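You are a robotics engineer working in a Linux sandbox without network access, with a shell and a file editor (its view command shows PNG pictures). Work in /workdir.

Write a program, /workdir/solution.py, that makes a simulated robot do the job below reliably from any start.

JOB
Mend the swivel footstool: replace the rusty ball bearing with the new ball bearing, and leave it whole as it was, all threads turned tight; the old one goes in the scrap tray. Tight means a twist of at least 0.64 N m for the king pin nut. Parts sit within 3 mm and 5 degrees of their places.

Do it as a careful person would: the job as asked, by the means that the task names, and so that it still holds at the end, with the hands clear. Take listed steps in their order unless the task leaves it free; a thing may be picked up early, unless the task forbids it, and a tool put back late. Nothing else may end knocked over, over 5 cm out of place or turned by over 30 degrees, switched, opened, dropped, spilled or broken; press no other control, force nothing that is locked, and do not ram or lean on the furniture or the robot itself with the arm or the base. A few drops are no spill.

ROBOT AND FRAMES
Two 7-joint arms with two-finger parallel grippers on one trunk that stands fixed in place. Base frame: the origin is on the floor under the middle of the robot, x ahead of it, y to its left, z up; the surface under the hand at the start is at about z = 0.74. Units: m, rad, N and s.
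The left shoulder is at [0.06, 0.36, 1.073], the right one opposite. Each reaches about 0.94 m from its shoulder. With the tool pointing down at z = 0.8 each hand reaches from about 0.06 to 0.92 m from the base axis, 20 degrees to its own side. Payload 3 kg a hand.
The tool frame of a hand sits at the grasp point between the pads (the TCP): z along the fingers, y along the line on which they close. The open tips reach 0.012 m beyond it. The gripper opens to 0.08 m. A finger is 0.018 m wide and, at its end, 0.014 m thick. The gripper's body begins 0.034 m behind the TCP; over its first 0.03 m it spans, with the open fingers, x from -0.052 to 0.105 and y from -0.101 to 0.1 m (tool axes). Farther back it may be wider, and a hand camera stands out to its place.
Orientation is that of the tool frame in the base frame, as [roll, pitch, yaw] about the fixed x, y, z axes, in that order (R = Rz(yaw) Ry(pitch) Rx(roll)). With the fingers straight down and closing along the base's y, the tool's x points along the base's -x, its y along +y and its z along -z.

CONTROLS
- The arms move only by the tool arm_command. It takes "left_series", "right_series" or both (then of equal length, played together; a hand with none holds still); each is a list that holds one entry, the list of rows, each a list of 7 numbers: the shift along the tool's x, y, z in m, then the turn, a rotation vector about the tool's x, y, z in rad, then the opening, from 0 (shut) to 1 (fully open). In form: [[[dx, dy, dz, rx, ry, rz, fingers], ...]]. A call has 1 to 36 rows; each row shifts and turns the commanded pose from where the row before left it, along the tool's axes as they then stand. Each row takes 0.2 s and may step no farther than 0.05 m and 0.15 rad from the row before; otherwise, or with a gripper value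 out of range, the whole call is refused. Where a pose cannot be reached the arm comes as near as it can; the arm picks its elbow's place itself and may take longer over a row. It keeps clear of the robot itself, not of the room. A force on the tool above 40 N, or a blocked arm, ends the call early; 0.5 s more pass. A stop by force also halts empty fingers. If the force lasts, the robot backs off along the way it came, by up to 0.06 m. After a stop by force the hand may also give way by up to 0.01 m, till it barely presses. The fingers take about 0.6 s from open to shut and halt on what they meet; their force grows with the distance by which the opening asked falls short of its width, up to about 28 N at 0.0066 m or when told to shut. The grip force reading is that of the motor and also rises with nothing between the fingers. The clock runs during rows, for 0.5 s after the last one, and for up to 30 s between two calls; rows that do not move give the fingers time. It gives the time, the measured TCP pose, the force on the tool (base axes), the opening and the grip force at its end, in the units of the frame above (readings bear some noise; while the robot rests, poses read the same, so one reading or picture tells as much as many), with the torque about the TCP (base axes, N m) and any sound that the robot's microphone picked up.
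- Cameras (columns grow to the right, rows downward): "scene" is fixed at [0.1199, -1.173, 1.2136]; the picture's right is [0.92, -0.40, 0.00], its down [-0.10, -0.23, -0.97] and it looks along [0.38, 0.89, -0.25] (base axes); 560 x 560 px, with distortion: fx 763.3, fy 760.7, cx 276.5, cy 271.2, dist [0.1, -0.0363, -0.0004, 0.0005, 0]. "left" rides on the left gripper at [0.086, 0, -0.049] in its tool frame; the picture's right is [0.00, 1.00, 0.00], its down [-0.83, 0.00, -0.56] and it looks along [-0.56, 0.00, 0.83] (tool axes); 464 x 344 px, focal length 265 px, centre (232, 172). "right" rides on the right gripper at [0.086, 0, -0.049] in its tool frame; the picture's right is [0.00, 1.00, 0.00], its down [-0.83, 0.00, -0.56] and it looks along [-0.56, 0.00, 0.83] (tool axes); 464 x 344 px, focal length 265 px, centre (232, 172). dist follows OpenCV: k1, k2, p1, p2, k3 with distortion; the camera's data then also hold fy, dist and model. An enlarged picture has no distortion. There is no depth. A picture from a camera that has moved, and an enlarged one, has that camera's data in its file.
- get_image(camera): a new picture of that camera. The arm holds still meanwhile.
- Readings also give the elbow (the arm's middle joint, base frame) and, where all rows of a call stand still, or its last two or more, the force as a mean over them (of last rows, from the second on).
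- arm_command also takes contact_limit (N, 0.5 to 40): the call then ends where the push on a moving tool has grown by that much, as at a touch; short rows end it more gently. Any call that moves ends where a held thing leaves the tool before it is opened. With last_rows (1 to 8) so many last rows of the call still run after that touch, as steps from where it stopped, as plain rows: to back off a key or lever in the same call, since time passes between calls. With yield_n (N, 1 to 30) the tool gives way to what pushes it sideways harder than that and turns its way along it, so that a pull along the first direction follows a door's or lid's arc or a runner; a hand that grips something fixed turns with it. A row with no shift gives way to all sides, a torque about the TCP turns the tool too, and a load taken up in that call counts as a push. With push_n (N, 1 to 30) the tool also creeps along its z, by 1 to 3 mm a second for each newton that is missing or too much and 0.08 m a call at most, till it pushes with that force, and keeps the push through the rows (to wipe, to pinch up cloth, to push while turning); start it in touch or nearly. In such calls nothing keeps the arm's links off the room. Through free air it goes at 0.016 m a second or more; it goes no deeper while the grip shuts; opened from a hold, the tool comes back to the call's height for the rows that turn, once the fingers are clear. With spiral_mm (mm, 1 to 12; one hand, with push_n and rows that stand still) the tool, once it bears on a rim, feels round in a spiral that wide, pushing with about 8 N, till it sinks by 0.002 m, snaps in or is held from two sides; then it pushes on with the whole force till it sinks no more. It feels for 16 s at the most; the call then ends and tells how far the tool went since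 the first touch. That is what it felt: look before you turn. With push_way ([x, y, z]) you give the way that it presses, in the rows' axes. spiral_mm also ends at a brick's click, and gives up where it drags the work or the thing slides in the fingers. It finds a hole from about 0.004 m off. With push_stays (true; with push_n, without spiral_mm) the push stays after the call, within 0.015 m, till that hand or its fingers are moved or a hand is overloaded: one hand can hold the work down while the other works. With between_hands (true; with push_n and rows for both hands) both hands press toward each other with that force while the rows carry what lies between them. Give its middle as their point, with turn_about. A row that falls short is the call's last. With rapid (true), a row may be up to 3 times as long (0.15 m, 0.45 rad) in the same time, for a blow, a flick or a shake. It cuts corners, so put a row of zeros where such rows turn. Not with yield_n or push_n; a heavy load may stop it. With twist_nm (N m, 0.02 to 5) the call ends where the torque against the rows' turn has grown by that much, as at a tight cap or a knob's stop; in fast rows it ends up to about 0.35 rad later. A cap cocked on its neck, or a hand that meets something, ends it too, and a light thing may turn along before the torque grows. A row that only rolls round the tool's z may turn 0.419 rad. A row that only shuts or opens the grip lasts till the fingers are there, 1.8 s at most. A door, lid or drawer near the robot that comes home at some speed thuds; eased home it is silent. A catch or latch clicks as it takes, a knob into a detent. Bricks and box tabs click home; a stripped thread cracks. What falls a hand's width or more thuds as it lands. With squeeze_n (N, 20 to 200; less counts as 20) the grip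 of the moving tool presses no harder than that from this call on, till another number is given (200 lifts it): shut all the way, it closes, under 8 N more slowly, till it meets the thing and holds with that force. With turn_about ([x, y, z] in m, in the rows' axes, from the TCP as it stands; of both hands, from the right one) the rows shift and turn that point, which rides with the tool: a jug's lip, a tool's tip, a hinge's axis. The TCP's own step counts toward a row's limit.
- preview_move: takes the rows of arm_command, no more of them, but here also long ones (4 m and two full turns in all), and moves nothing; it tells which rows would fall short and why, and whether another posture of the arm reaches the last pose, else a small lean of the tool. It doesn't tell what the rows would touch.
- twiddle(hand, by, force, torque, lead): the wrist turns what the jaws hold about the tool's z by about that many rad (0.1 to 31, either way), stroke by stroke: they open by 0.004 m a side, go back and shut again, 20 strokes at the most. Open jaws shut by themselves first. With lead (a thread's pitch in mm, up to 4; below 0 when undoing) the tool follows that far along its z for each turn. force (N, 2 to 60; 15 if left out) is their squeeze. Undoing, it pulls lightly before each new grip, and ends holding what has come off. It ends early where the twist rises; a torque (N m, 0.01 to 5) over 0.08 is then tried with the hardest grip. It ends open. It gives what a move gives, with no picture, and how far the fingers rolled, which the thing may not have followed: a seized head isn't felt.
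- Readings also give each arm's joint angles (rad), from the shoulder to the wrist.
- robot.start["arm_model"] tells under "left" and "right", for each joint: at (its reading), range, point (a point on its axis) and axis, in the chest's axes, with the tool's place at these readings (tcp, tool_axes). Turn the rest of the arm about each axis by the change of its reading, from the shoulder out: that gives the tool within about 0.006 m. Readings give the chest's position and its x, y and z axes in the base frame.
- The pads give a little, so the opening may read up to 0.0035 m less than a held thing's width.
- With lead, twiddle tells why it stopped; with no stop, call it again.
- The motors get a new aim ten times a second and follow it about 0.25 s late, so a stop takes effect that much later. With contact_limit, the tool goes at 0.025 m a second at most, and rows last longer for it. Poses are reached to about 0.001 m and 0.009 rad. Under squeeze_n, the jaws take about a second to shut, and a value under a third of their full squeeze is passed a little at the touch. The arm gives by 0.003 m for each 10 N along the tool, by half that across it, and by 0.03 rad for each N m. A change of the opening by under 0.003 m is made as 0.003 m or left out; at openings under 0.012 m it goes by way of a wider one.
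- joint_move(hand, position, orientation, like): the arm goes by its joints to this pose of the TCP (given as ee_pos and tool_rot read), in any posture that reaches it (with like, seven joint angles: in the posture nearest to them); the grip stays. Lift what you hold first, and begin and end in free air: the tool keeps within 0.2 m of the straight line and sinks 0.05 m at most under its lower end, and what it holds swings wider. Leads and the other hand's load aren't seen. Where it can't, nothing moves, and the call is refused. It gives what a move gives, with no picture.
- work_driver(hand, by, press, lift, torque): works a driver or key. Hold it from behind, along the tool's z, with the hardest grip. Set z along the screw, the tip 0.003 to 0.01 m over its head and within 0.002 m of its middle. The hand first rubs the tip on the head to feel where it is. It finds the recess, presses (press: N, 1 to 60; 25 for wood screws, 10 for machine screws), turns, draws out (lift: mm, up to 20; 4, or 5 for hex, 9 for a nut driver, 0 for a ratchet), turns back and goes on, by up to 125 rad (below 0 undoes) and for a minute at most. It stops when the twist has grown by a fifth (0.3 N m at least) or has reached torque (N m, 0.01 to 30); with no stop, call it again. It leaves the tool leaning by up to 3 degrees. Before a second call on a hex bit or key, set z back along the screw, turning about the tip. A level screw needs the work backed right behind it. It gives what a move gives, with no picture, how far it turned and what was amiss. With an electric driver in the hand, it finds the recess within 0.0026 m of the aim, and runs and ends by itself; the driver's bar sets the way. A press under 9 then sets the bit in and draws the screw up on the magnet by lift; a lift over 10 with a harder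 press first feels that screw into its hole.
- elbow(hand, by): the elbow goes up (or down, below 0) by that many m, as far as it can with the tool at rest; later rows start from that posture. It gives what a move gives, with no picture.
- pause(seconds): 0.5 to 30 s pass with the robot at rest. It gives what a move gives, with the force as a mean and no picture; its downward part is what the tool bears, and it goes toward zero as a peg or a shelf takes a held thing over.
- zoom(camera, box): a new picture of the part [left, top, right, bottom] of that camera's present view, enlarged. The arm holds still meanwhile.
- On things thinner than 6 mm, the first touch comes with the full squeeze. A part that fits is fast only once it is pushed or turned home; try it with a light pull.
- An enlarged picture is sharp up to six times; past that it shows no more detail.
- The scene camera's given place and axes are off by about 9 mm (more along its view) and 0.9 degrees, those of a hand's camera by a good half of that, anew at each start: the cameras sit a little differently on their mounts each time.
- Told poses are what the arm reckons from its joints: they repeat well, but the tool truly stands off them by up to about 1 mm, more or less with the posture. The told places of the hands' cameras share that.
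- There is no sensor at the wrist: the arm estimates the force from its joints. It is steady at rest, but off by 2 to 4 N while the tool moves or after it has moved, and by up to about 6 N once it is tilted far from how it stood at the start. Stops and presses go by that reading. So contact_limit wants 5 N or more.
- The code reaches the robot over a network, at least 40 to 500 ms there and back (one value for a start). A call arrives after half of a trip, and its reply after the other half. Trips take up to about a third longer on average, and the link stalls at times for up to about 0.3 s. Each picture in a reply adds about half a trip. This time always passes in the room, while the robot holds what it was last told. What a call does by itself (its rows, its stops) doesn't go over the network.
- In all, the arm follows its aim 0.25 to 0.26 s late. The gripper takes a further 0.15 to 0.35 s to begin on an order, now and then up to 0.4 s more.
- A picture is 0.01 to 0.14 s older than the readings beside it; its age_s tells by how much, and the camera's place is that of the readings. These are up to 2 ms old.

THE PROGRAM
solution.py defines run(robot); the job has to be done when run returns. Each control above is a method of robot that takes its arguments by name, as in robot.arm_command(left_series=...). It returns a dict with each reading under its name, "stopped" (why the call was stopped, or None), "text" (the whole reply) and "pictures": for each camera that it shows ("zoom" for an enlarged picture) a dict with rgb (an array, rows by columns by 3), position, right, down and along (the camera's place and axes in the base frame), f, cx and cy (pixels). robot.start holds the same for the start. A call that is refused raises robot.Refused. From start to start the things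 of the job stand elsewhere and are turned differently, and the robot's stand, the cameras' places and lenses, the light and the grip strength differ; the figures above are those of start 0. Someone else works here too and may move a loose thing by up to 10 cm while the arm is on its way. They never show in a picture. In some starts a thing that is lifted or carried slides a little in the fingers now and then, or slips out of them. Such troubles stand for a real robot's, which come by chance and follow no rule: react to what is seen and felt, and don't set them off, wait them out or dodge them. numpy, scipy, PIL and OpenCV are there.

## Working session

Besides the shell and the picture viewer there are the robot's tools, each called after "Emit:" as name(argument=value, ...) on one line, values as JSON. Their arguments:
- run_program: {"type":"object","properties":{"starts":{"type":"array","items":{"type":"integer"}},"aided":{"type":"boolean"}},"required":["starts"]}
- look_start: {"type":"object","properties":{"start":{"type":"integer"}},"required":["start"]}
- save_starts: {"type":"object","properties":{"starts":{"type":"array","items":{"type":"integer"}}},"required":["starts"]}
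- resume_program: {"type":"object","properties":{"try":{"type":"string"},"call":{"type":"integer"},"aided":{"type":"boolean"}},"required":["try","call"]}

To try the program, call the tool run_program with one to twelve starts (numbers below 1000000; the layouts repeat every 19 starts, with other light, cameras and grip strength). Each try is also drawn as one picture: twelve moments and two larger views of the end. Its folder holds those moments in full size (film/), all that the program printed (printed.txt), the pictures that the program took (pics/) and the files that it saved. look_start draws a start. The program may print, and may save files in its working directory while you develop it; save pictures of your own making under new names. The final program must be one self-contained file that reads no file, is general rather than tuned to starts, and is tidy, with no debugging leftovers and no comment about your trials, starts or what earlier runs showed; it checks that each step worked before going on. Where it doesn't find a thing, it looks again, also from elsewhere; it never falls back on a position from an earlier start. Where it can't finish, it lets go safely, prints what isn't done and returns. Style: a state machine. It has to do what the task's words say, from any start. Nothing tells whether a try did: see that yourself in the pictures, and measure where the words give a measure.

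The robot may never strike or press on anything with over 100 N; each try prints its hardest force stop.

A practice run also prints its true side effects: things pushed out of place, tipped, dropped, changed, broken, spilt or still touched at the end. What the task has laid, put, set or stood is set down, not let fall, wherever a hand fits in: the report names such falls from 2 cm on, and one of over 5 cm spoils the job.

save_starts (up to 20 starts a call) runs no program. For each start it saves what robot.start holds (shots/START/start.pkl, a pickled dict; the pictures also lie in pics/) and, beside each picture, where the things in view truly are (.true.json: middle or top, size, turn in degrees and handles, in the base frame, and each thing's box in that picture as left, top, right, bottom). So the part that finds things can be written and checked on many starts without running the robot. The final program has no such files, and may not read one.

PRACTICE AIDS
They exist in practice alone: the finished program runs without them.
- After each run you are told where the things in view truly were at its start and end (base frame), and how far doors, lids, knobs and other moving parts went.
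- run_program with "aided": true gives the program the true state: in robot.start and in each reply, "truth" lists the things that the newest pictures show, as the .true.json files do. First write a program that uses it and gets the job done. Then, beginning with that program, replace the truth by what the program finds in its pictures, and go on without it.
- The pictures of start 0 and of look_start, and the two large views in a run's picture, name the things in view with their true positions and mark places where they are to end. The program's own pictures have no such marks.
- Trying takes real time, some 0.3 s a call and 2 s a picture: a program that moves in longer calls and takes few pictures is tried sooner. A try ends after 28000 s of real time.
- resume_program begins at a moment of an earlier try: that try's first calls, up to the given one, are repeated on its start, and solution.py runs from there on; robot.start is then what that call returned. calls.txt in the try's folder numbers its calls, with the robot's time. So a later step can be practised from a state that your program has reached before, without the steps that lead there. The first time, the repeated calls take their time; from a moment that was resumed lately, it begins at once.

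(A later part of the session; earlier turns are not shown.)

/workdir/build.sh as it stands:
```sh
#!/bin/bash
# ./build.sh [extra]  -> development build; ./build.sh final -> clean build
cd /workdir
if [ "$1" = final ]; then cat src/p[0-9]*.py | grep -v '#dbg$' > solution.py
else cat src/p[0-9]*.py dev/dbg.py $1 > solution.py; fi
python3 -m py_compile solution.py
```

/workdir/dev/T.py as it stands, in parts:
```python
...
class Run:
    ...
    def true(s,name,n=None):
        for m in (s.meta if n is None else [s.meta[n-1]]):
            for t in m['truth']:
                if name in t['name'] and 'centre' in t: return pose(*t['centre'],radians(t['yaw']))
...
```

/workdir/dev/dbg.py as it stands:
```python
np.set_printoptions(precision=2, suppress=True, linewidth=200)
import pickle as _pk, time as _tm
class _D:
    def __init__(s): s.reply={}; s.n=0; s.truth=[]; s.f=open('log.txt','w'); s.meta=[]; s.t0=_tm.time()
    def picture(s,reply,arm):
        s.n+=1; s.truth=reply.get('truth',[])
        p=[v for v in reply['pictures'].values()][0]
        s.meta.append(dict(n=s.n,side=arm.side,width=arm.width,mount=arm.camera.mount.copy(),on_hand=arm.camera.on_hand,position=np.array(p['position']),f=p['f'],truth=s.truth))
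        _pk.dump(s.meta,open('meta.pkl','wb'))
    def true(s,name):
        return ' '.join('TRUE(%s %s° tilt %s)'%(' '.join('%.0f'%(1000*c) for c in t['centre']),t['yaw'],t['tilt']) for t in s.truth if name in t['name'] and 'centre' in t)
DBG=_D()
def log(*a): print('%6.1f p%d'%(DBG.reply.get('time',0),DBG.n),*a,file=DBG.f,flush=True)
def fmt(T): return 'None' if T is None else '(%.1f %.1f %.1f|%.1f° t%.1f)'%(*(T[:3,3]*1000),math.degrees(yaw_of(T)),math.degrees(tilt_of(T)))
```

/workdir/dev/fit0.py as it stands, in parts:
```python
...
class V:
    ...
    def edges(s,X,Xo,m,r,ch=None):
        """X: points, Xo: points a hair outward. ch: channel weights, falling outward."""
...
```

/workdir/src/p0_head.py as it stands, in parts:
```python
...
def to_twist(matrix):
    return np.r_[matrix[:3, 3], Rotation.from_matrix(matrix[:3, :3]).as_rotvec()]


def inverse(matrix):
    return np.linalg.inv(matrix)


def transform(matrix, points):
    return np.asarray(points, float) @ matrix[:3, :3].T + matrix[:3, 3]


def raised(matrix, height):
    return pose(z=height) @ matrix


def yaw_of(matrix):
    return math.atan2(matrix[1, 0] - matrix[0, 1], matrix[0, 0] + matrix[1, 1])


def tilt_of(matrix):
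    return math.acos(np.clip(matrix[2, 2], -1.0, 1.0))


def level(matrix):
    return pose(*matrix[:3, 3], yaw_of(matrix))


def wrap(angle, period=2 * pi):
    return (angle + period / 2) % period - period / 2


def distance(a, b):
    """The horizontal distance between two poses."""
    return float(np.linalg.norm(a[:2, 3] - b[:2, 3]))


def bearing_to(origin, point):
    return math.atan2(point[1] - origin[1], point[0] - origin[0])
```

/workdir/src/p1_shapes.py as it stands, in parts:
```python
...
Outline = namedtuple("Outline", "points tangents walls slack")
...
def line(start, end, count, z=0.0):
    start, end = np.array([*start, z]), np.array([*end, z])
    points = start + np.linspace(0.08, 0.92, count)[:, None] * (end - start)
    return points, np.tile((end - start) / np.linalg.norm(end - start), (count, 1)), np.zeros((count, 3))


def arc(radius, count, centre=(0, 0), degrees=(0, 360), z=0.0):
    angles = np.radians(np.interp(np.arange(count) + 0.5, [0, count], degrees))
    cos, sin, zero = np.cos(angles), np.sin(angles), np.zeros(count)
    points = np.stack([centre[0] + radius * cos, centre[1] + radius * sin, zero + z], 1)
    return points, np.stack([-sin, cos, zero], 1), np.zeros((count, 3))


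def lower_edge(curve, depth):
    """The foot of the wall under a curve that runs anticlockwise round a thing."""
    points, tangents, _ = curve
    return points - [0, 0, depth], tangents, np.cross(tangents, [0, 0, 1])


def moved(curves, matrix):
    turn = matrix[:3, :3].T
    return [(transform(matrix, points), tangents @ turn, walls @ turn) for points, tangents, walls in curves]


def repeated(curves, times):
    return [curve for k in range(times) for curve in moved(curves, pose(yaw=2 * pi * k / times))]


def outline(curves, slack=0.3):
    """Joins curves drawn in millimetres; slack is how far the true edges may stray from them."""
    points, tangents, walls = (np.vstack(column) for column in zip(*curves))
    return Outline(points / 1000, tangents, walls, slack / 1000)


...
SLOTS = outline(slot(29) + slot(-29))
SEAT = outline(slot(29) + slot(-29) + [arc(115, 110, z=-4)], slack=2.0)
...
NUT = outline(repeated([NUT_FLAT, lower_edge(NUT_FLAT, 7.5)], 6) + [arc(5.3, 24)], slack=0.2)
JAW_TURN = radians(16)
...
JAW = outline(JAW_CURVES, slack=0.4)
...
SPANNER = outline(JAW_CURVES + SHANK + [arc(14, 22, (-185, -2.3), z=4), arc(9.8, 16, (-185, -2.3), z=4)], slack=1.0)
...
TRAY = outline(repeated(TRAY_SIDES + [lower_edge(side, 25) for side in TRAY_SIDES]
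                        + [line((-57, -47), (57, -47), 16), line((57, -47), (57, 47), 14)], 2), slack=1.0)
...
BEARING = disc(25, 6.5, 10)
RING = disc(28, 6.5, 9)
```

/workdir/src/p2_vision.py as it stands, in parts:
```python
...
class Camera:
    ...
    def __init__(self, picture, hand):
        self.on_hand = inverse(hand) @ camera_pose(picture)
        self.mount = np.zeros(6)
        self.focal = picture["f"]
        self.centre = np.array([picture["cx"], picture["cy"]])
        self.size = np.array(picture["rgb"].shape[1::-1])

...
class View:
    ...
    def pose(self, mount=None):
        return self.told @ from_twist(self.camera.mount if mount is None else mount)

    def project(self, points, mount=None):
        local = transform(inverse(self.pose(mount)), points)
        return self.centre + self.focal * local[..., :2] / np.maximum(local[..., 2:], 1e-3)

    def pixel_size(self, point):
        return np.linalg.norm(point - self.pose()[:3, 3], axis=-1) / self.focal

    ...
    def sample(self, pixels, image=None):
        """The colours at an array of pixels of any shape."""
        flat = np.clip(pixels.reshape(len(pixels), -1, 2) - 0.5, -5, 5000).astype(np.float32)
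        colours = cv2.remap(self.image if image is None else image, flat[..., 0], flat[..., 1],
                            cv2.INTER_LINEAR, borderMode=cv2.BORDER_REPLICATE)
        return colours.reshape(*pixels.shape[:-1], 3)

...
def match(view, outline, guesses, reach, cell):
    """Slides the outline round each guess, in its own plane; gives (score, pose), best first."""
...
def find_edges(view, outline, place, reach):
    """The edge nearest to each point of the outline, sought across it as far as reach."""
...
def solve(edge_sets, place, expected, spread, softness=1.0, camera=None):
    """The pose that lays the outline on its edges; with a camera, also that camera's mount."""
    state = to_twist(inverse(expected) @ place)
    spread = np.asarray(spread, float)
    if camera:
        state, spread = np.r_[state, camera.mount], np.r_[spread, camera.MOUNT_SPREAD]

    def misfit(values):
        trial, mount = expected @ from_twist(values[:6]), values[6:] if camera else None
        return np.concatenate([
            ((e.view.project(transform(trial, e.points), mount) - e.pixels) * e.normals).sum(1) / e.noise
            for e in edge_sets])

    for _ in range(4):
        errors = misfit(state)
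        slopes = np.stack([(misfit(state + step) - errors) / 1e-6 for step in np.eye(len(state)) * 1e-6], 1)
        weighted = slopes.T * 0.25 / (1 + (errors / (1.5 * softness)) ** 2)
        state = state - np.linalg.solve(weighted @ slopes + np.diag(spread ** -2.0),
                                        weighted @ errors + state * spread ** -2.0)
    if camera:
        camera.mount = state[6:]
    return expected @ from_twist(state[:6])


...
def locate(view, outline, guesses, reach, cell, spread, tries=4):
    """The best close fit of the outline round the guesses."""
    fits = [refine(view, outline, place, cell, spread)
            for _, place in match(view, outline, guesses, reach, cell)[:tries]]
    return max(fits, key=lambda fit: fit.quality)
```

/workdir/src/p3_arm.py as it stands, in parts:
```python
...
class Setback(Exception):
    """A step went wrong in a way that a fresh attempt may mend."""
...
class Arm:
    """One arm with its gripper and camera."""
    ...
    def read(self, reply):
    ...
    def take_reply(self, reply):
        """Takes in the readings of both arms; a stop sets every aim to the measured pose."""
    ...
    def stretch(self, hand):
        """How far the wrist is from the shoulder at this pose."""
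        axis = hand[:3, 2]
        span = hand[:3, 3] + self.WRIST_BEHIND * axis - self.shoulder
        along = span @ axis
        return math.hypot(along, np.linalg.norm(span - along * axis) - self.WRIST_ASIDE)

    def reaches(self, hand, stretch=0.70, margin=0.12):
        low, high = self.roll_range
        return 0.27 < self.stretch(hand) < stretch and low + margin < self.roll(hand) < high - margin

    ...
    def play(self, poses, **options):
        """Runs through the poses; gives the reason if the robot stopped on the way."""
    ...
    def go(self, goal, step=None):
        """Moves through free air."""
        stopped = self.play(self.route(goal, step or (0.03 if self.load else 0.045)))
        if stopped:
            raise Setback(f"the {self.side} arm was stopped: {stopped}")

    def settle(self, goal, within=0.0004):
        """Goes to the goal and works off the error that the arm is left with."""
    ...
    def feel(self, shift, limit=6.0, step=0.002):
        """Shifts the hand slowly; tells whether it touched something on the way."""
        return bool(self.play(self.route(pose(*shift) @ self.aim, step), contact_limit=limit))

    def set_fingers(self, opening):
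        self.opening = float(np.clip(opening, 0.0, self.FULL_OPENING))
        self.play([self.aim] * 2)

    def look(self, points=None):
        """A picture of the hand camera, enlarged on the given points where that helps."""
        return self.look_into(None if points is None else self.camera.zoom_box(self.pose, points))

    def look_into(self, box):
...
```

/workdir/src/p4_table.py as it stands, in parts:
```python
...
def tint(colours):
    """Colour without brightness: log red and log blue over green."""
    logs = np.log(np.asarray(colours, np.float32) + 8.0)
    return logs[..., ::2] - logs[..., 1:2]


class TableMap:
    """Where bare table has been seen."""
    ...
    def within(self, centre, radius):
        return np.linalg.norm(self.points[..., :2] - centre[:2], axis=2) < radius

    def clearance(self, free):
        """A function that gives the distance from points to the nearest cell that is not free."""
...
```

View /tmp/a.png

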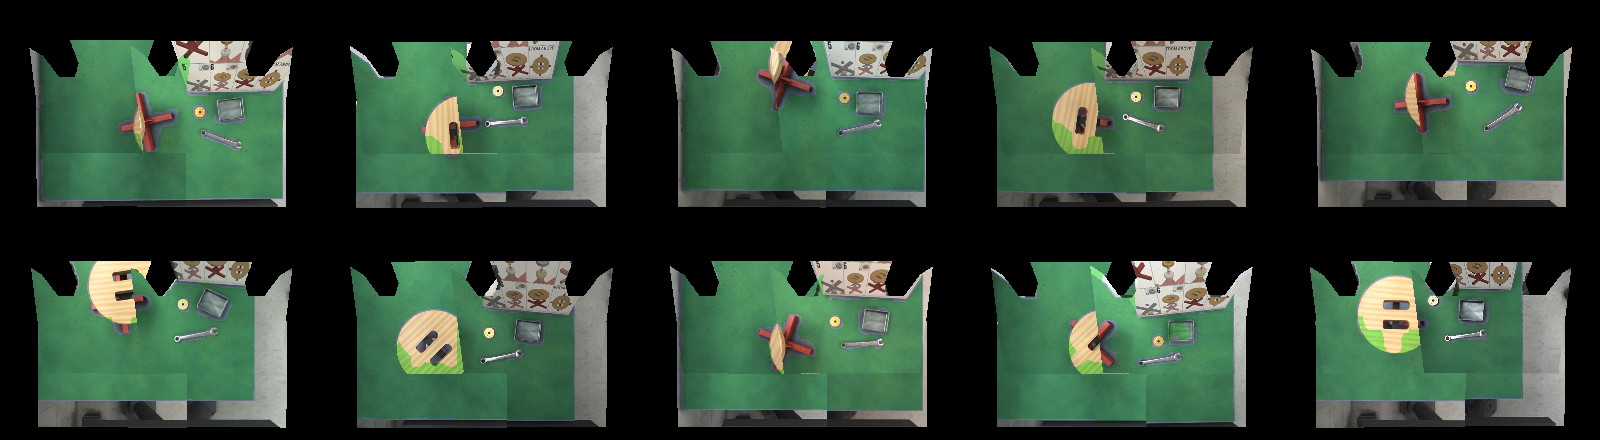

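```bash
cd /workdir/src && python3 - <<'EOF'
s=open('p1_shapes.py').read().rstrip('\n')+'\n'
s+='''CROSS_EDGES = [line((12, -10), (90, -10), 16), line((90, -10), (90, 10), 5), line((90, 10), (12, 10), 16)]
CROSS = outline(repeated(CROSS_EDGES + [lower_edge(edge, 8) for edge in CROSS_EDGES] + [arc(4.3, 12, (75, 0))], 4),
                slack=0.4)


def carried(shape, matrix):
    """An outline as it lies in another frame."""
    return Outline(*moved([shape[:3]], matrix)[0], shape.slack)


def surroundings(shape, place, margin):
    """Points that frame an outline, with a margin all round."""
    points = transform(place, shape.points)
    return np.vstack([points + [dx, dy, 0] for dx in (-margin, margin) for dy in (-margin, margin)])


class Thing:
    """A thing of the job: its shape, how it is held, and where it is thought to be.

    height:    of its top face over the table it lies on
    cell:      the grid on which its outline is matched from close by
    period:    the turn after which it looks the same, 0 if it is round
    footprint: discs (x, radius) that cover it and the open fingers round it
    grips:     poses of the hand in its frame; width is what the fingers then span
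    standoff:  how far over a grip the hand must be to see all of it
    seated:    the height of its top face over the king pin's top, on the stool
    """

    def __init__(self, name, shape, height, cell, period, footprint, grips=(), width=0.0, standoff=0.06,
                 seated=None, detail=None):
        self.name, self.shape, self.height, self.cell, self.period = name, shape, height, cell, period
        self.footprint, self.grips, self.width, self.standoff = footprint, grips, width, standoff
        self.seated, self.detail = seated, detail or shape
        self.place = None
        self.last_seen = None
        self.on_stool = False

    def turns(self, cell, span=None):
        """Turns close enough together for matching on this grid, over the span or all round."""
        if not self.period:
            return [0.0]
        step = 1.6 * cell / np.abs(self.detail.points if self.name == "seat" else
                                   self.shape.points - self.shape.points.mean(0)).max()
        if span is None:
            return list(np.arange(0, self.period, step))
        count = math.ceil(span / step)
        return list(np.arange(-count, count + 1) * step)

    def alike(self, place):
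        """The poses in which the thing lies just as it does in this one."""
        step = {0: pi / 12, pi / 3: pi / 3}.get(self.period, 2 * pi)
        return [place @ pose(yaw=k * step) for k in range(round(2 * pi / step))]


'''
open('p1_shapes.py','w').write(s)
s=open('p2_vision.py').read()
s=s.replace('''        self.mount = np.zeros(6)
''','''        self.mount = np.zeros(6)
        self.spread = self.MOUNT_SPREAD
        self.calibrated = False
''')
s=s.replace('''    spread = np.asarray(spread, float)
    if camera:
        state, spread = np.r_[state, camera.mount], np.r_[spread, camera.MOUNT_SPREAD]
''','''    spread = np.asarray(spread, float)
    if camera:
        state, spread = np.r_[state, camera.mount], np.r_[spread, camera.spread]
''')
s=s.replace("        self.spread = self.MOUNT_SPREAD\n","").replace("camera.spread]","camera.MOUNT_SPREAD]")
open('p2_vision.py','w').write(s)
EOF
cat > p5_bench.py <<'EOF'
# ---------------------------------------------------------------- finding and handling

PIN_TOP = 0.884
TIPS = 0.012
HAND_RADIUS = 0.115
HAND_OUTLINE = [(x, side * y, 0) for side in (-1, 1)
                for x, y in ((0.052, 0.03), (0.032, 0.1), (-0.032, 0.1), (-0.105, 0.03))]
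LYING = [0.01, 0.01, 0.0015, 0.01, 0.01, 0.1]
ROUGHLY = [0.01, 0.01, 0.008, 0.02, 0.02, 0.1]
IN_HAND = [0.005, 0.001, 0.003, 0.01, 0.1, 0.03]
SURE = 0.55


class Stuck(Exception):
    """The job cannot go on."""


class Bench:
    """The two arms, the things on the table, and the ways to find and move them."""

    def __init__(self, robot):
        self.robot = robot
        self.arms = []
        self.left, self.right = Arm(robot, "left", self.arms), Arm(robot, "right", self.arms)
        self.table = TableMap()
        self.stool = None
        self.lookouts = [(arm, pose(x, y, 1.08, 0, radians(pitch))) for arm, x, y, pitch in (
            (self.right, 0.48, -0.16, 34), (self.right, 0.68, -0.14, 26),
            (self.left, 0.48, 0.36, 34), (self.left, 0.68, 0.28, 26))]

        self.seat = Thing("seat", SEAT, 0.046, 0.002, 2 * pi, [(0, 0.12)], seated=0.025, detail=SLOTS,
                          grips=[pose(z=-0.009, yaw=yaw) for yaw in (0, pi)], width=0.030, standoff=0.11)
        self.nut = Thing("nut", NUT, 0.0075, 0.0004, pi / 3, [(0, 0.04)], seated=0.0,
                         grips=[pose(z=0.0058, yaw=pi / 6)], width=0.017, standoff=0.045)
        self.cross = Thing("cross", CROSS, 0.008, 0.0012, pi / 2, [(0, 0.095)], seated=-0.009, standoff=0.1,
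                           grips=[pose(z=0.005, yaw=(k + 0.5) * pi / 2) for k in range(4)], width=0.046)
        self.ring = Thing("ring", RING, 0.009, 0.0007, 0, [(0, 0.057)], seated=-0.017,
                          grips=[pose(z=0.0045)], width=0.056)
        self.rusty, self.new = (Thing(name, BEARING, 0.010, 0.0007, 0, [(0, 0.054)], seated=-0.026,
                                      grips=[pose(z=0.0035)], width=0.050)
                                for name in ("rusty bearing", "new bearing"))
        self.spanner = Thing("spanner", SPANNER, 0.0064, 0.0015, 2 * pi,
                             [(0, 0.035), (-0.066, 0.045), (-0.13, 0.035), (-0.18, 0.03)], detail=JAW,
                             grips=[pose(-0.066, -0.0023, 0.007, pi)], width=0.018, standoff=0.1)
        self.tray = Thing("tray", TRAY, 0.025, 0.0015, pi, [(0, 0.085)])
        self.things = [self.seat, self.nut, self.cross, self.ring, self.rusty, self.new, self.spanner, self.tray]

    # ---- getting about

    def other(self, arm):
        return self.right if arm is self.left else self.left

    def travel(self, arm, goal):
        """Goes up, across above everything on the table, and down to the goal."""
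        height = max(goal[2, 3], 0.965 if self.seat.on_stool or arm.load is self.seat else 0.935)
        if distance(arm.aim, goal) > 0.03 or np.linalg.norm(to_twist(inverse(arm.aim) @ goal)[3:]) > 0.3:
            if arm.aim[2, 3] < height - 0.005:
                arm.go(raised(arm.aim, height - arm.aim[2, 3]))
            arm.go(raised(goal, height - goal[2, 3]))
        if np.abs(arm.aim - goal).max() > 1e-4:
            arm.go(goal)

    def park(self, arm):
        rest = pose(0.36, math.copysign(0.45, arm.shoulder[1]), 1.06)
        if distance(arm.aim, rest) > 0.02:
            self.travel(arm, rest)

    def use(self, arm, goal):
        """Brings an arm to the goal, with the other one out of its way."""
        self.park(self.other(arm))
        self.travel(arm, goal)

    def lying(self, but=None):
        return [thing for thing in self.things if thing.place is not None and not thing.on_stool and thing is not but]

    def covered(self, thing, margin=0.0):
        return np.any([self.table.within(transform(thing.place, (x, 0, 0)), radius + margin)
                       for x, radius in thing.footprint], axis=0)

    def headroom(self, but=None):
        """The distance from points to whatever may stand tall enough to meet a lowered hand."""
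        low = self.table.bare | self.table.within(self.stool[:3, 3], 0.21)
        for place, thing in self.first_places:
            for x, radius in thing.footprint:
                low |= self.table.within(transform(place, (x, 0, 0)), radius + 0.01)
        low &= ~self.table.within(self.stool[:3, 3], 0.115 if self.seat.on_stool else 0.09)
        if self.seat in self.lying(but):
            low &= ~self.covered(self.seat)
        return self.table.clearance(low)

    def easiest(self, arm, hands, thing=None):
        """The index of the hand pose that is in reach and has most room; None if none is in reach."""
        headroom = self.headroom(thing)
        costs = {}
        for index, hand in enumerate(hands):
            if arm.reaches(hand) and arm.reaches(raised(hand, max(0.0, 0.965 - hand[2, 3])), 0.71):
                room = headroom(transform(hand, HAND_OUTLINE)).min() if hand[2, 3] < TABLE + 0.08 else 1.0
                costs[index] = 40 * max(0.0, 0.04 - room) + 0.1 * abs(arm.roll(hand)) + 3 * tilt_of(hand)
        return min(costs, key=costs.get, default=None)

    def free_spot(self, thing, holder, taker):
        """A bare place on the table where one arm can lay the thing and another, or it, can take it up."""
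        free = self.table.bare & ~self.table.within(self.stool[:3, 3], 0.15)
        for other in self.lying(thing):
            free &= ~self.covered(other)
        space, headroom = self.table.clearance(free), self.headroom(thing)
        wish = self.stool[:2, 3] + [-0.05, 0.3] if holder is taker is self.left else np.array([0.46, 0.0])
        points = self.table.points[::3, ::3].reshape(-1, 3)
        points = points[(headroom(points) > HAND_RADIUS + 0.015) & (space(points) > 0.04)]
        for point in points[np.argsort(np.linalg.norm(points[:, :2] - wish, axis=1))]:
            for yaw in sorted(np.arange(-pi, pi, pi / 6), key=abs):
                hand = pose(*point[:2], TABLE, bearing_to(holder.shoulder, point) + yaw)
                place = pose(*(hand @ level(holder.held))[:2, 3], TABLE + thing.height,
                             yaw_of(hand @ holder.held))
                retakes = [turned @ grip for turned in thing.alike(place) for grip in thing.grips]
                if (all(space(transform(place, (x, 0, 0))) > radius + 0.01 for x, radius in thing.footprint)
                        and holder.reaches(place @ inverse(holder.held), 0.68, 0.3)
                        and any(taker.reaches(retake, 0.68, 0.5) for retake in retakes)):
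                    return place
        raise Stuck(f"there is no free place for the {thing.name}")

    # ---- looking

    def sight(self, arm, thing, guess, reach=0.01, span=0.08, spread=LYING, shape=None, heights=(0.0,)):
        """Looks for the thing close to a guess, from where the hand is now."""
        shape = shape or thing.shape
        view = arm.look(surroundings(shape, guess, reach))
        cell = max(thing.cell, view.pixel_size(guess[:3, 3]))
        guesses = [guess @ pose(z=height, yaw=turn) for turn in thing.turns(cell, span) for height in heights]
        found = locate(view, shape, guesses, reach, cell, spread)
        log("sight", arm.side, thing.name, fmt(found.place), "q%.2f" % found.quality, "off", np.round(1000 * (found.place - guess)[:3, 3], 1), DBG.true(thing.name.split()[0]))  #dbg
        return found if found.quality >= SURE else None

    def scan(self, arm, thing, top):
        """Searches the camera's whole view for the thing, with its top face at this height."""
        width, height = arm.camera.size
        tiles = 3 if thing is self.nut else 1
        boxes = [None] if tiles == 1 else [
            [int(value) for value in (i * width / 4, j * height / 4, (i + 2) * width / 4, (j + 2) * height / 4)]
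            for i in range(tiles) for j in range(tiles)]
        candidates = []
        for box in boxes:
            view = arm.look_into(box)
            eye = view.pose()
            ray = eye[:3, :3] @ [*((arm.camera.size / 2 - view.centre) / view.focal), 1]
            middle = eye[:3, 3] + ray * (top - eye[2, 3]) / ray[2]
            cell = 2.5 * thing.cell
            reach = 0.55 * width * view.pixel_size(middle)
            candidates += match(view, thing.shape, [pose(*middle, turn) for turn in thing.turns(cell)], reach, cell)
        tried = []
        for score, guess in sorted(candidates, key=lambda candidate: -candidate[0]):
            if score < 0.3 or len(tried) == 4:
                break
            if not any(distance(guess, earlier) < 0.012 for earlier in tried):
                tried.append(guess)
                found = self.sight(arm, thing, guess, 0.012, 0.1, ROUGHLY)
                if found and self.is_it(thing, found):
                    return pose(*found.place[:2, 3], top, yaw_of(found.place))
        return None

    def is_it(self, thing, found):
        """Tells the round parts apart from each other and from printed pictures of them."""
        if thing.period:
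            return True
        view = found.edges.view
        face, around = (view.sample(view.project(transform(found.place, arc(radius, 24)[0]))) for radius in (0.0225, 0.038))
        red, blue = np.median(tint(face), axis=0) - np.median(tint(around), axis=0)
        log("tint", thing.name, red, blue, np.median(tint(face), axis=0), np.median(tint(around), axis=0), np.median(face, axis=0))  #dbg
        return True

    def search(self, thing):
        """Searches the table for a thing whose place is not known."""
        lookouts = self.lookouts
        if thing.last_seen is not None:
            lookouts = sorted(lookouts, key=lambda lookout: distance(lookout[1], thing.last_seen))
        for shift, opening in (((0, 0), 0.08), ((-0.03, 0.08), 0.0), ((-0.03, -0.1), 0.04)):
            for arm, lookout in lookouts:
                if arm.load:
                    continue
                self.use(arm, pose(*shift) @ lookout)
                arm.set_fingers(opening)
                place = self.scan(arm, thing, PIN_TOP + thing.seated if thing.on_stool else TABLE + thing.height)
                if place is not None:
                    thing.place = place
                    return
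        raise Stuck(f"the {thing.name} is nowhere to be seen")

    def calibrate(self, arm, thing, shape, stands, height_spread):
        """Finds how the camera sits on the hand, from views of one thing taken from all round it."""
        camera, edge_sets, place = arm.camera, [], thing.place
        spread = [0.05, 0.05, height_spread, 0.003, 0.003, 0.2]
        reach, heights = (0.004, (0.0,)) if camera.calibrated else (0.02, (-0.007, 0.0, 0.007))
        for roll, back, height in stands:
            middle = transform(place, shape.points.mean(0) * [1, 1, 0])
            hand = pose(*middle, bearing_to(arm.shoulder, middle) + radians(roll)) @ pose(back, 0, height)
            if arm.reaches(hand):
                arm.go(hand) if edge_sets else self.use(arm, hand)
                found = self.sight(arm, thing, place, reach, 0.04, ROUGHLY, shape, heights)
                if found:
                    edge_sets.append(found.edges)
                    for softness in (30, 8, 2):
                        place = solve(edge_sets, place, thing.place, spread, softness, camera)
        if len(edge_sets) >= 4:
            edge_sets = [find_edges(edges.view, shape, place, thing.cell) for edges in edge_sets]
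            place = solve(edge_sets, place, thing.place, spread, 1.0, camera)
        log("calibrated", arm.side, camera.mount * 1000, fmt(place), [round(float(e.quality), 2) for e in edge_sets])  #dbg
        if len(edge_sets) < 4 or np.median([edges.quality for edges in edge_sets]) < 0.35:
            if not camera.calibrated:
                camera.mount = np.zeros(6)
            raise Setback(f"the views of the {thing.name} do not agree")
        camera.calibrated = True
        thing.place = level(place)

    def check_grip(self, arm):
        """Measures how the thing sits in the fingers, since it may have slid."""
        thing = arm.load
        shape = carried(thing.detail, arm.held)
        view = arm.look(surroundings(shape, arm.pose, 0.006))
        cell = min(thing.cell, 0.0007)
        for drops, pitches in (((0.0,), (0,)), ((0.002, 0.0, -0.002, -0.004, -0.006), range(-24, 25, 4))):
            guesses = [view.hand @ pose(z=drop, pitch=radians(pitch)) for drop in drops for pitch in pitches]
            found = locate(view, shape, guesses, 0.007, cell, IN_HAND, 1 if len(guesses) == 1 else 8)
            if found.quality > 0.8:
                break
        slide = inverse(view.hand) @ found.place
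        log("grip", thing.name, fmt(slide @ arm.held), "q%.2f" % found.quality, "slide", np.round(1000 * slide[:3, 3], 1), "%.1f°" % math.degrees(to_twist(slide)[4]), "w", arm.width, DBG.true(thing.name.split()[0]))  #dbg
        if found.quality < 0.4:
            return False
        arm.held = slide @ arm.held
        return True

    # ---- taking and laying down

    def plan_grip(self, arm, thing, goals=None, leans=(0,)):
        """The thing's pose and the grip on it with which the arm takes it best, and reaches a goal."""
        options = []
        for lean in leans:
            for grip in thing.grips:
                grip = grip @ pose(pitch=-radians(lean))
                if goals is None or any(arm.reaches(goal @ grip) for goal in goals):
                    options += [(place, grip) for place in thing.alike(thing.place)]
        best = self.easiest(arm, [place @ grip for place, grip in options], thing)
        return None if best is None else options[best]

    def take(self, arm, thing, place, grip):
        """Looks at the thing once more from right above, grips it and lifts it clear."""
        if not arm.camera.calibrated:
            self.calibrate_on_table(arm, thing)
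            return
        arm.opening = min(thing.width + 0.018, arm.FULL_OPENING)
        self.use(arm, raised(place @ grip, thing.standoff))
        found = self.sight(arm, thing, place, 0.012)
        if not found:
            thing.place, thing.last_seen = None, place
            raise Setback(f"the {thing.name} is not where it was")
        thing.place = level(found.place)
        if not thing.period:
            thing.place = pose(*found.place[:3, 3], yaw_of(place))
        hand = thing.place @ grip
        arm.settle(raised(hand, thing.height + 0.004 if thing is not self.seat else 0.025), 0.0007)
        self.lower_fingers(arm, thing, hand)
        held = inverse(arm.pose) @ thing.place
        arm.set_fingers(0.0)
        log("closed on", thing.name, arm.width, arm.squeeze, fmt(held), arm.force)  #dbg
        if not -0.004 < arm.width - thing.width < 0.005:
            arm.set_fingers(thing.width + 0.018)
            arm.go(raised(arm.aim, 0.04))
            raise Setback(f"the fingers missed the {thing.name}")
        arm.load, arm.held, arm.taken = thing, held, held

    def lower_fingers(self, arm, thing, hand):
        """Lowers the open fingers round the thing; over the table they feel for it and stop just short."""
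        on_table = not thing.on_stool and thing is not self.seat
        bottom = hand[2, 3] - (0.006 if on_table else 0.0)
        for _ in range(2):
            touched = arm.feel((0, 0, bottom - arm.aim[2, 3]))
            if not touched or arm.pose[2, 3] < hand[2, 3] + 0.002:
                log("lowered", touched, "%.1f" % (1000 * (arm.pose[2, 3] - hand[2, 3])))  #dbg
                if touched:
                    arm.go(raised(arm.pose, 0.0012))
                return
        arm.go(raised(arm.aim, 0.04))
        raise Setback(f"the fingers came down on top of the {thing.name}")

    def lift(self, arm):
        """Draws the thing just gripped straight up, off the table or the king pin."""
        thing = arm.load
        thing.last_seen, thing.place = thing.place, None
        height = 0.025 + (thing.height - thing.seated if thing.on_stool and thing is not self.seat else 0.0)
        top = arm.aim[2, 3] + height
        for _ in range(4):
            if not arm.feel((0, 0, top - arm.aim[2, 3]), 15.0, 0.004):
                thing.on_stool = False
                return
        raise Setback(f"the {thing.name} does not come away")

    def release(self, arm):
        """Opens the fingers and draws the hand up to where it sees the thing."""
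        thing, place = arm.load, level(arm.pose @ arm.held)
        arm.load = None
        thing.place = place
        arm.set_fingers(thing.width + 0.012)
        arm.go(raised(arm.aim, 0.02), 0.007)
        arm.go(raised(arm.aim, thing.standoff - 0.02))

    def set_down(self, arm, place):
        """Lays the thing in hand at the place, lowering it until it is borne."""
        thing = arm.load
        self.use(arm, raised(place @ inverse(arm.held), 0.04))
        self.check_grip(arm)
        hand = place @ inverse(arm.held)
        arm.go(raised(hand, 0.012))
        for _ in range(3):
            touched = arm.feel((0, 0, hand[2, 3] - 0.009 - arm.aim[2, 3]))
            if not touched or arm.pose[2, 3] < hand[2, 3] + 0.004:
                break
        log("set down", thing.name, touched, "%.1f" % (1000 * (arm.pose[2, 3] - hand[2, 3])), fmt(place))  #dbg
        if not touched or arm.pose[2, 3] > hand[2, 3] + 0.012:
            self.table.bare &= ~self.table.within(place[:3, 3], 0.06)
            arm.go(raised(hand, 0.04))
            raise Setback(f"the {thing.name} finds no rest there")
        self.release(arm)
        found = self.sight(arm, thing, pose(*thing.place[:2, 3], place[2, 3], yaw_of(thing.place)))
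        thing.place, thing.last_seen = level(found.place) if found else None, place

    def put_aside(self, arm, taker=None):
        self.set_down(arm, self.free_spot(arm.load, arm, taker or arm))

    def holder(self, thing):
        return next((arm for arm in self.arms if arm.load is thing), None)

    def fetch(self, arm, thing, goals=None, leans=(0,), lift=True):
        """Gets the thing into this hand; from out of its reach it comes by way of a nearer spot."""
        for _ in range(8):
            holder = self.holder(thing)
            if holder is arm and tilt_of(arm.taken) < radians(max(leans) + 3):
                return
            if holder:
                self.put_aside(holder, arm)
            elif arm.load:
                self.put_aside(arm)
            elif thing.place is None:
                self.search(thing)
            else:
                for taker, its_goals, its_leans in ((arm, goals, leans), (self.other(arm), None, (0,)),
                                                    (arm, None, (10, 18)), (self.other(arm), None, (10, 18))):
                    plan = self.plan_grip(taker, thing, its_goals, its_leans)
                    if plan:
                        self.take(taker, thing, *plan)
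                        if taker.load and lift:
                            self.lift(taker)
                        break
                else:
                    raise Stuck(f"the {thing.name} is out of reach")
        raise Setback(f"the {thing.name} has not come to hand")

    def calibrate_on_table(self, arm, thing):
        stands = [(0, -0.02, 0.26), (-50, 0.0, 0.2), (30, 0.0, 0.2), (90, 0.02, 0.2), (150, 0.04, 0.2), (60, 0.0, 0.27)]
        try:
            self.calibrate(arm, thing, thing.shape, stands, 0.0005)
        except Setback:
            thing.place, thing.last_seen = None, thing.place
            raise


EOF
cat > p6_job.py <<'EOF'
# ---------------------------------------------------------------- the job

PITCH = 0.0015
PRESS_RADIUS = 0.08
TIGHT = 1.1


class Job(Bench):
    """The states of the job. Each does its step, checks it and names the next one."""

    def survey(self):
        """Maps the table and finds the stool, the spanner, the new bearing and the tray."""
        self.seat.on_stool = True
        for arm, lookout in self.lookouts:
            self.use(arm, lookout)
            for opening in (0.0, arm.FULL_OPENING):
                arm.set_fingers(opening)
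                self.table.add(arm.look())
            if lookout[0, 3] > 0.6:
                for thing in [self.seat] if arm is self.left else [self.spanner, self.new, self.tray]:
                    if thing.place is None:
                        thing.place = self.scan(arm, thing, PIN_TOP + thing.seated if thing.on_stool
                                                else TABLE + thing.height)
        for thing in (self.seat, self.new, self.spanner, self.tray):
            if thing.place is None:
                self.search(thing)
        self.first_places = [(thing.place, thing) for thing in self.lying()]
        self.spanner_home = self.spanner.place
        return self.study_seat

    def study_seat(self):
        seat = self.seat
        if seat.place is None:
            self.search(seat)
        try:
            self.settle_seat_way()
            self.calibrate(self.left, seat, SLOTS, [(0, -0.02, 0.17), (-70, 0.0, 0.08), (-150, 0.0, 0.08),
                                                    (-100, -0.02, 0.17), (20, 0.0, 0.08), (95, 0.0, 0.08)], 0.0005)
        except Setback:
            seat.place = None
            raise
        self.stool = raised(seat.place, -seat.seated)
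        self.seat_yaw = yaw_of(seat.place)
        return self.lift_seat

    def settle_seat_way(self):
        """Tells the seat's two ends apart, by the corners of its slots."""
        seat, arm = self.seat, self.left
        self.use(arm, pose(*seat.place[:3, 3], bearing_to(arm.shoulder, seat.place[:3, 3])) @ pose(-0.02, 0, 0.17))
        view = arm.look(surroundings(SLOTS, seat.place, 0.02))
        fits = [locate(view, SLOTS, [seat.place @ pose(z=height, yaw=way + turn) for turn in (-0.08, 0, 0.08)
                                     for height in (-0.006, 0.006)], 0.02, 0.0012, ROUGHLY) for way in (0, pi)]
        log("seat ways", [(fmt(f.place), round(float(f.quality), 2)) for f in fits])  #dbg
        best = max(fits, key=lambda fit: fit.quality)
        if best.quality < SURE:
            raise Setback("the seat is not where it was")
        seat.place = pose(*best.place[:2, 3], seat.place[2, 3], yaw_of(best.place))

    def working_yaw(self):
        """The swivel's turn at which an arm of the cross points at the right shoulder."""
        return self.seat_yaw + wrap(bearing_to(self.stool[:3, 3], self.right.shoulder) - self.seat_yaw, pi / 2)

    def lift_seat(self):
        seat, arm = self.seat, self.left
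        if seat.on_stool and not arm.load:
            swivelled = pose(*self.stool[:2, 3], self.stool[2, 3] + seat.seated, self.working_yaw())
            self.fetch(arm, seat, [swivelled], lift=False)
            turn = wrap(yaw_of(swivelled) - yaw_of(seat.place))
            arm.go(arm.aim @ pose(yaw=turn))
            self.lift(arm)
        if arm.load:
            self.put_aside(arm)
        if seat.place is None:
            self.search(seat)
        for thing in (self.nut, self.cross, self.ring, self.rusty):
            thing.on_stool = True
            thing.place = pose(*self.stool[:2, 3], self.stool[2, 3] + thing.seated, self.working_yaw())
        return self.study_nut

    def study_nut(self):
        """Feels the height of the nut, and refines the camera's mount on its sharp edges."""
        arm, nut = self.left, self.nut
        arm.opening = 0.006
        self.use(arm, self.over_pin(0.05))
        self.sight_nut(0.008, (-0.002, 0.0, 0.002))
        arm.go(self.over_pin(TIPS + 0.008))
        if not arm.feel((0, 0, -0.016), 6.0, 0.0015):
            raise Setback("the nut is not to be felt")
        felt = arm.pose[2, 3] - TIPS
        log("nut felt at", felt, "seen at", nut.place[2, 3])  #dbg
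        arm.go(self.over_pin(0.05))
        if abs(felt - nut.place[2, 3]) > 0.004:
            raise Setback("the nut is not felt where it is seen")
        nut.place[2, 3] = felt
        arm.opening = 0.05
        self.calibrate(arm, nut, NUT, [(0, 0.0, 0.03), (-90, 0.0, 0.03), (-180, 0.0, 0.03), (-150, 0.055, 0.03),
                                       (-60, 0.0, 0.13), (30, 0.055, 0.03), (90, 0.0, 0.03)], 0.0001)
        self.stool[:3, 3] = nut.place[:3, 3]
        return self.loosen_nut

    def over_pin(self, height, yaw=None):
        point = self.stool[:3, 3]
        return pose(*point[:2], point[2] + height, bearing_to(self.left.shoulder, point) if yaw is None else yaw)

    def sight_nut(self, reach=0.004, heights=(0.0,), view=None):
        """Finds the nut on the king pin, and with it the stool's axis."""
        nut = self.nut
        guess = pose(*self.stool[:2, 3], nut.place[2, 3], yaw_of(nut.place))
        for reach in (reach, 0.02):
            found = self.sight(self.left, nut, guess, reach, None, [0.01, 0.01, 0.002, 0.005, 0.005, 0.2], None, heights)
            if found:
                nut.place = level(found.place)
                self.stool[:2, 3] = nut.place[:2, 3]
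                return nut.place
        raise Setback("the nut is not to be seen on the king pin")

    # ---- the spanner

    def steadying_pose(self):
        """Where the right hand's fingertips rest on the cross."""
        arm, cross = self.right, self.cross.place
        toward = bearing_to(cross[:3, 3], arm.shoulder)
        way = toward + wrap(yaw_of(cross) - toward, pi / 2)
        point = transform(pose(*cross[:3, 3], way), (PRESS_RADIUS, 0, 0.015))
        hands = [pose(*point, bearing_to(arm.shoulder, point), -radians(lean)) for lean in (38, 45, 52)]
        return next((hand for hand in hands if arm.stretch(hand) < 0.69), hands[-1])

    def spanner_hand(self, nut, side, swing=0.0, back=0.0, up=0.0):
        """The hand's pose with the jaw on one of the nut's six sides, swung round it, drawn back or lifted."""
        jaw = nut @ pose(z=0.0006 + up, yaw=pi / 6 + side * pi / 3 + swing) @ pose(-back)
        return jaw @ pose(yaw=-JAW_TURN) @ pose(pitch=radians(1.5)) @ inverse(self.left.held)

    def plan_stroke(self, nut, swing):
        """The side of the nut, and how much of the swing from it, that the left arm can work best."""
        arm = self.left
        steadied = bearing_to(nut[:3, 3], self.right.shoulder)

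        def possible(side, angle):
            hands = [self.spanner_hand(nut, side, angle, back) for back in (0.0, 0.024)]
            handle = wrap(bearing_to(nut[:3, 3], hands[0][:3, 3]) - steadied - pi)
            return -radians(65) < handle < radians(82) and all(arm.reaches(hand, 0.71, 0.06) for hand in hands)

        strokes = []
        for side in range(6):
            angles = np.linspace(0, swing, 21)
            count = next((k for k, angle in enumerate(angles) if not possible(side, angle)), len(angles))
            if count > 5:
                middle = self.spanner_hand(nut, side, angles[count - 1] / 2)
                strokes.append((count, -abs(arm.roll(middle) - radians(60)), side, angles[count - 1]))
        if not strokes:
            raise Stuck("the spanner cannot be brought to the nut")
        return max(strokes)[2:]

    def ready_spanner(self, swing):
        """Brings the spanner's jaw over the nut; gives the side to work from and the swing that it allows."""
        arm = self.left
        self.fetch(arm, self.spanner)
        self.use(arm, raised(self.spanner_hand(self.nut.place, self.plan_stroke(self.nut.place, swing)[0]), 0.03))
        if not self.check_grip(arm) or tilt_of(arm.held) > radians(12):
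            self.put_aside(arm)
            raise Setback("the spanner sits badly in the fingers")
        self.sight_nut()
        return self.plan_stroke(self.nut.place, swing)

    def seat_jaw(self, side):
        """Slides the jaw onto the nut, weaving a little so that its tips find the flats."""
        arm, nut = self.left, self.nut.place
        self.travel(arm, self.spanner_hand(nut, side, 0, 0.024, 0.015))
        self.check_grip(arm)
        arm.settle(self.spanner_hand(nut, side, 0, 0.024, 0.004), 0.001)
        arm.settle(self.spanner_hand(nut, side, 0, 0.022), 0.0005)
        ahead = (self.spanner_hand(nut, side) - self.spanner_hand(nut, side, 0, 1.0))[:3, 3]
        across = np.cross([0, 0, 1], ahead)

        def missing():
            return (self.spanner_hand(nut, side) - arm.pose)[:3, 3] @ ahead

        for sway in (0.0012, 0.002, 0.0025):
            start, rest = arm.aim, missing() - 0.011
            arm.play([pose(*(ahead * rest * k / 20 + across * sway * math.sin(k * pi / 2))) @ start
                      for k in range(1, 21)], contact_limit=10.0)
            log("weave %.1f" % (1000 * missing()), arm.force)  #dbg
            if missing() < 0.0135:
                break
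            arm.settle(self.spanner_hand(nut, side, 0, 0.021), 0.0005)
        for _ in range(2):
            if missing() > 0.0015:
                arm.feel(ahead * (missing() - 0.0003), 8.0)
        log("jaw in %.1f" % (1000 * missing()), arm.force)  #dbg
        return self.jaw_on_nut()

    def jaw_on_nut(self):
        """Tells whether the picture shows the nut well inside the jaw, and level with it."""
        arm = self.left
        if not self.check_grip(arm):
            return False
        try:
            nut = self.sight_nut()
        except Setback:
            return False
        offset = (inverse(nut) @ arm.pose @ arm.held)[:3, 3]
        log("jaw offset", 1000 * offset, "turn %.1f" % math.degrees(wrap(yaw_of(arm.pose @ arm.held) + JAW_TURN - yaw_of(nut) - pi / 6, pi / 3)))  #dbg
        return np.linalg.norm(offset[:2]) < 0.0035 and abs(offset[2]) < 0.0035

    def draw_jaw(self):
        arm = self.left
        jaw = level(arm.pose @ arm.held) @ pose(yaw=JAW_TURN)
        arm.aim = arm.pose
        arm.go(pose(*(-0.008 * jaw[:3, 0])) @ raised(arm.aim, 0.002), 0.003)
        arm.go(raised(arm.aim, 0.03), 0.005)

    def steady_stool(self):
        """Presses on the cross with the right hand, so that the base does not turn with the spanner."""
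        arm, hand = self.right, self.steadying_pose()
        arm.opening = 0.005
        self.travel(arm, pose(*(-0.08 * level(hand)[:3, 0])) @ raised(hand, 0.07))
        arm.go(raised(hand, 0.008))
        for _ in range(2):
            touched = arm.feel((0, 0, hand[2, 3] - 0.008 - arm.aim[2, 3]))
            if arm.pose[2, 3] < hand[2, 3] + 0.003:
                break
        log("steady", touched, fmt(arm.pose), fmt(hand), arm.stretch(hand))  #dbg
        if not touched:
            raise Setback("the right hand missed the cross")
        arm.go(raised(arm.aim, -0.011), 0.002)

    def leave_stool(self):
        arm = self.right
        if distance(arm.pose, self.stool) < 0.2:
            arm.go(raised(arm.pose, 0.01), 0.004)
            arm.go(pose(*(-0.08 * level(arm.aim)[:3, 0])) @ raised(arm.aim, 0.06))

    def swing_spanner(self, swing, limit):
        """Swings the spanner round the nut, until its twist reaches the limit; gives the twists on the way."""
        arm, axis = self.left, pose(*self.nut.place[:3, 3])
        arm.aim = start = arm.pose
        arm.play([start] * 2)
        force, torque, twists, angle = arm.force, arm.torque, [], 0.0
        while angle < abs(swing) and (not twists or twists[-1] < limit):
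            angle = min(abs(swing), angle + (0.03 if twists and twists[-1] > limit - 0.4 else 0.05))
            if arm.play([axis @ pose(yaw=math.copysign(angle, swing)) @ inverse(axis) @ start]):
                break
            moment = arm.torque - torque + np.cross(arm.pose[:3, 3] - axis[:3, 3], arm.force - force)
            twists.append(-moment[2] * np.sign(swing))
        log("twists", np.array(twists), "to %.1f°" % math.degrees(angle), "right", self.right.force)  #dbg
        arm.go(axis @ pose(yaw=-math.copysign(0.05, swing)) @ inverse(axis) @ arm.pose, 0.003)
        return twists

    def work_spanner(self, swing, limit):
        """One stroke of the spanner on the steadied stool; gives its twists and whether it was the whole swing."""
        side, allowed = self.ready_spanner(swing)
        try:
            if not self.seat_jaw(side):
                raise Setback("the jaw did not go onto the nut")
            self.steady_stool()
            twists = self.swing_spanner(allowed, limit)
            if not twists or not self.jaw_on_nut():
                raise Setback("the jaw came off the nut")
        finally:
            self.leave_stool()
            if self.left.load:
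                self.draw_jaw()
        return twists

    def sight_cross(self):
        arm, cross = self.left, self.cross
        self.use(arm, self.over_pin(0.1))
        guess = pose(*self.stool[:2, 3], self.stool[2, 3] + cross.seated, yaw_of(cross.place))
        found = self.sight(arm, cross, guess, 0.006, 0.1) or self.sight(arm, cross, guess, 0.03, pi / 4)
        if not found:
            raise Setback("the cross is not to be seen on the stool")
        cross.place = level(found.place)

    def loosen_nut(self):
        if not self.left.load:
            self.sight_cross()
        twists = self.work_spanner(radians(40), 3.0)
        if np.mean(twists[-2:]) > 0.35:
            return self.loosen_nut
        return self.unscrew_nut

    # ---- the nut

    def twiddle(self, turn, **options):
        arm = self.left
        reply = self.robot.twiddle(hand=arm.side, by=turn, lead=math.copysign(PITCH * 1000, turn), **options)
        arm.take_reply(reply)
        arm.aim, arm.opening = arm.pose, arm.width
        log("twiddle", turn, fmt(arm.pose), arm.width, arm.squeeze, reply["stopped"], reply.get("fingers rolled"), reply.get("strokes"))  #dbg
        return reply["stopped"]

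    def fingers_round_nut(self):
        """Looks at the nut on the pin and lowers the open fingers round its flats."""
        arm, nut = self.left, self.nut
        arm.opening = nut.width + 0.012
        self.use(arm, self.over_pin(0.045))
        self.sight_nut(heights=np.arange(-0.004, 0.0041, 0.002))
        place, grip = self.plan_grip(arm, nut)
        arm.settle(raised(place @ grip, 0.01))
        self.lower_fingers(arm, nut, place @ grip)

    def unscrew_nut(self):
        arm, nut = self.left, self.nut
        if arm.load is self.spanner:
            self.put_aside(arm)
        for _ in range(12):
            self.fingers_round_nut()
            stopped = self.twiddle(-8.0, force=20)
            if arm.squeeze > 5 and arm.width > nut.width - 0.004:
                arm.look_into([152, 222, 312, 342])  #dbg
                return None
            arm.go(raised(arm.aim, 0.02), 0.005)
            if stopped and "hard" in stopped:
                return self.loosen_nut
        raise Setback("the nut does not come off")


def run(robot):
    job = Job(robot)
    DBG.job = job  #dbg
    state, setbacks = job.survey, 0
    while state:
        log("STATE", state.__name__, "real %.0f" % (_tm.time() - DBG.t0))  #dbg
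        try:
            state = state()
        except Setback as setback:
            log("SETBACK", setback)  #dbg
            setbacks += 1
            if setbacks > 5:
                return
EOF
cd /workdir; ./build.sh
```

```text
(no output)
```

Emit:
run_program(starts=[3], aided=true)

```text
start 3: the program did not end by itself; ended at 98 s after 58 calls; force stops 0; side effects: swivel seat is still touched; picture: runs/021_start3/film.png
truly, at the start (base frame, m): footstool base middle [0.606, 0.281, 0.812], turned -8.0 degrees; new ball bearing middle [0.717, 0.013, 0.745], turned -103.0 degrees; seat cross middle [0.606, 0.281, 0.871], turned -8.0 degrees; round wooden seat middle [0.606, 0.281, 0.886], turned -8.0 degrees; swivel scrap top [0.711, -0.14, 0.744], turned -92.0 degrees; spanner middle [0.587, -0.025, 0.745], turned -109.0 degrees; scrap tray middle [0.711, -0.14, 0.752], turned -92.0 degrees
truly, at the end (base frame, m): footstool base middle [0.606, 0.281, 0.812], turned -8.0 degrees; new ball bearing middle [0.717, 0.013, 0.745], turned -103.0 degrees; bearing ring middle [0.606, 0.281, 0.862], turned -15.0 degrees; seat cross middle [0.606, 0.282, 0.871], turned -40.0 degrees; round wooden seat middle [0.55, 0.591, 0.801], turned 25.0 degrees; king pin nut middle [0.606, 0.281, 0.88], turned -8.0 degrees; swivel scrap top [0.711, -0.14, 0.744], turned -92.0 degrees
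```

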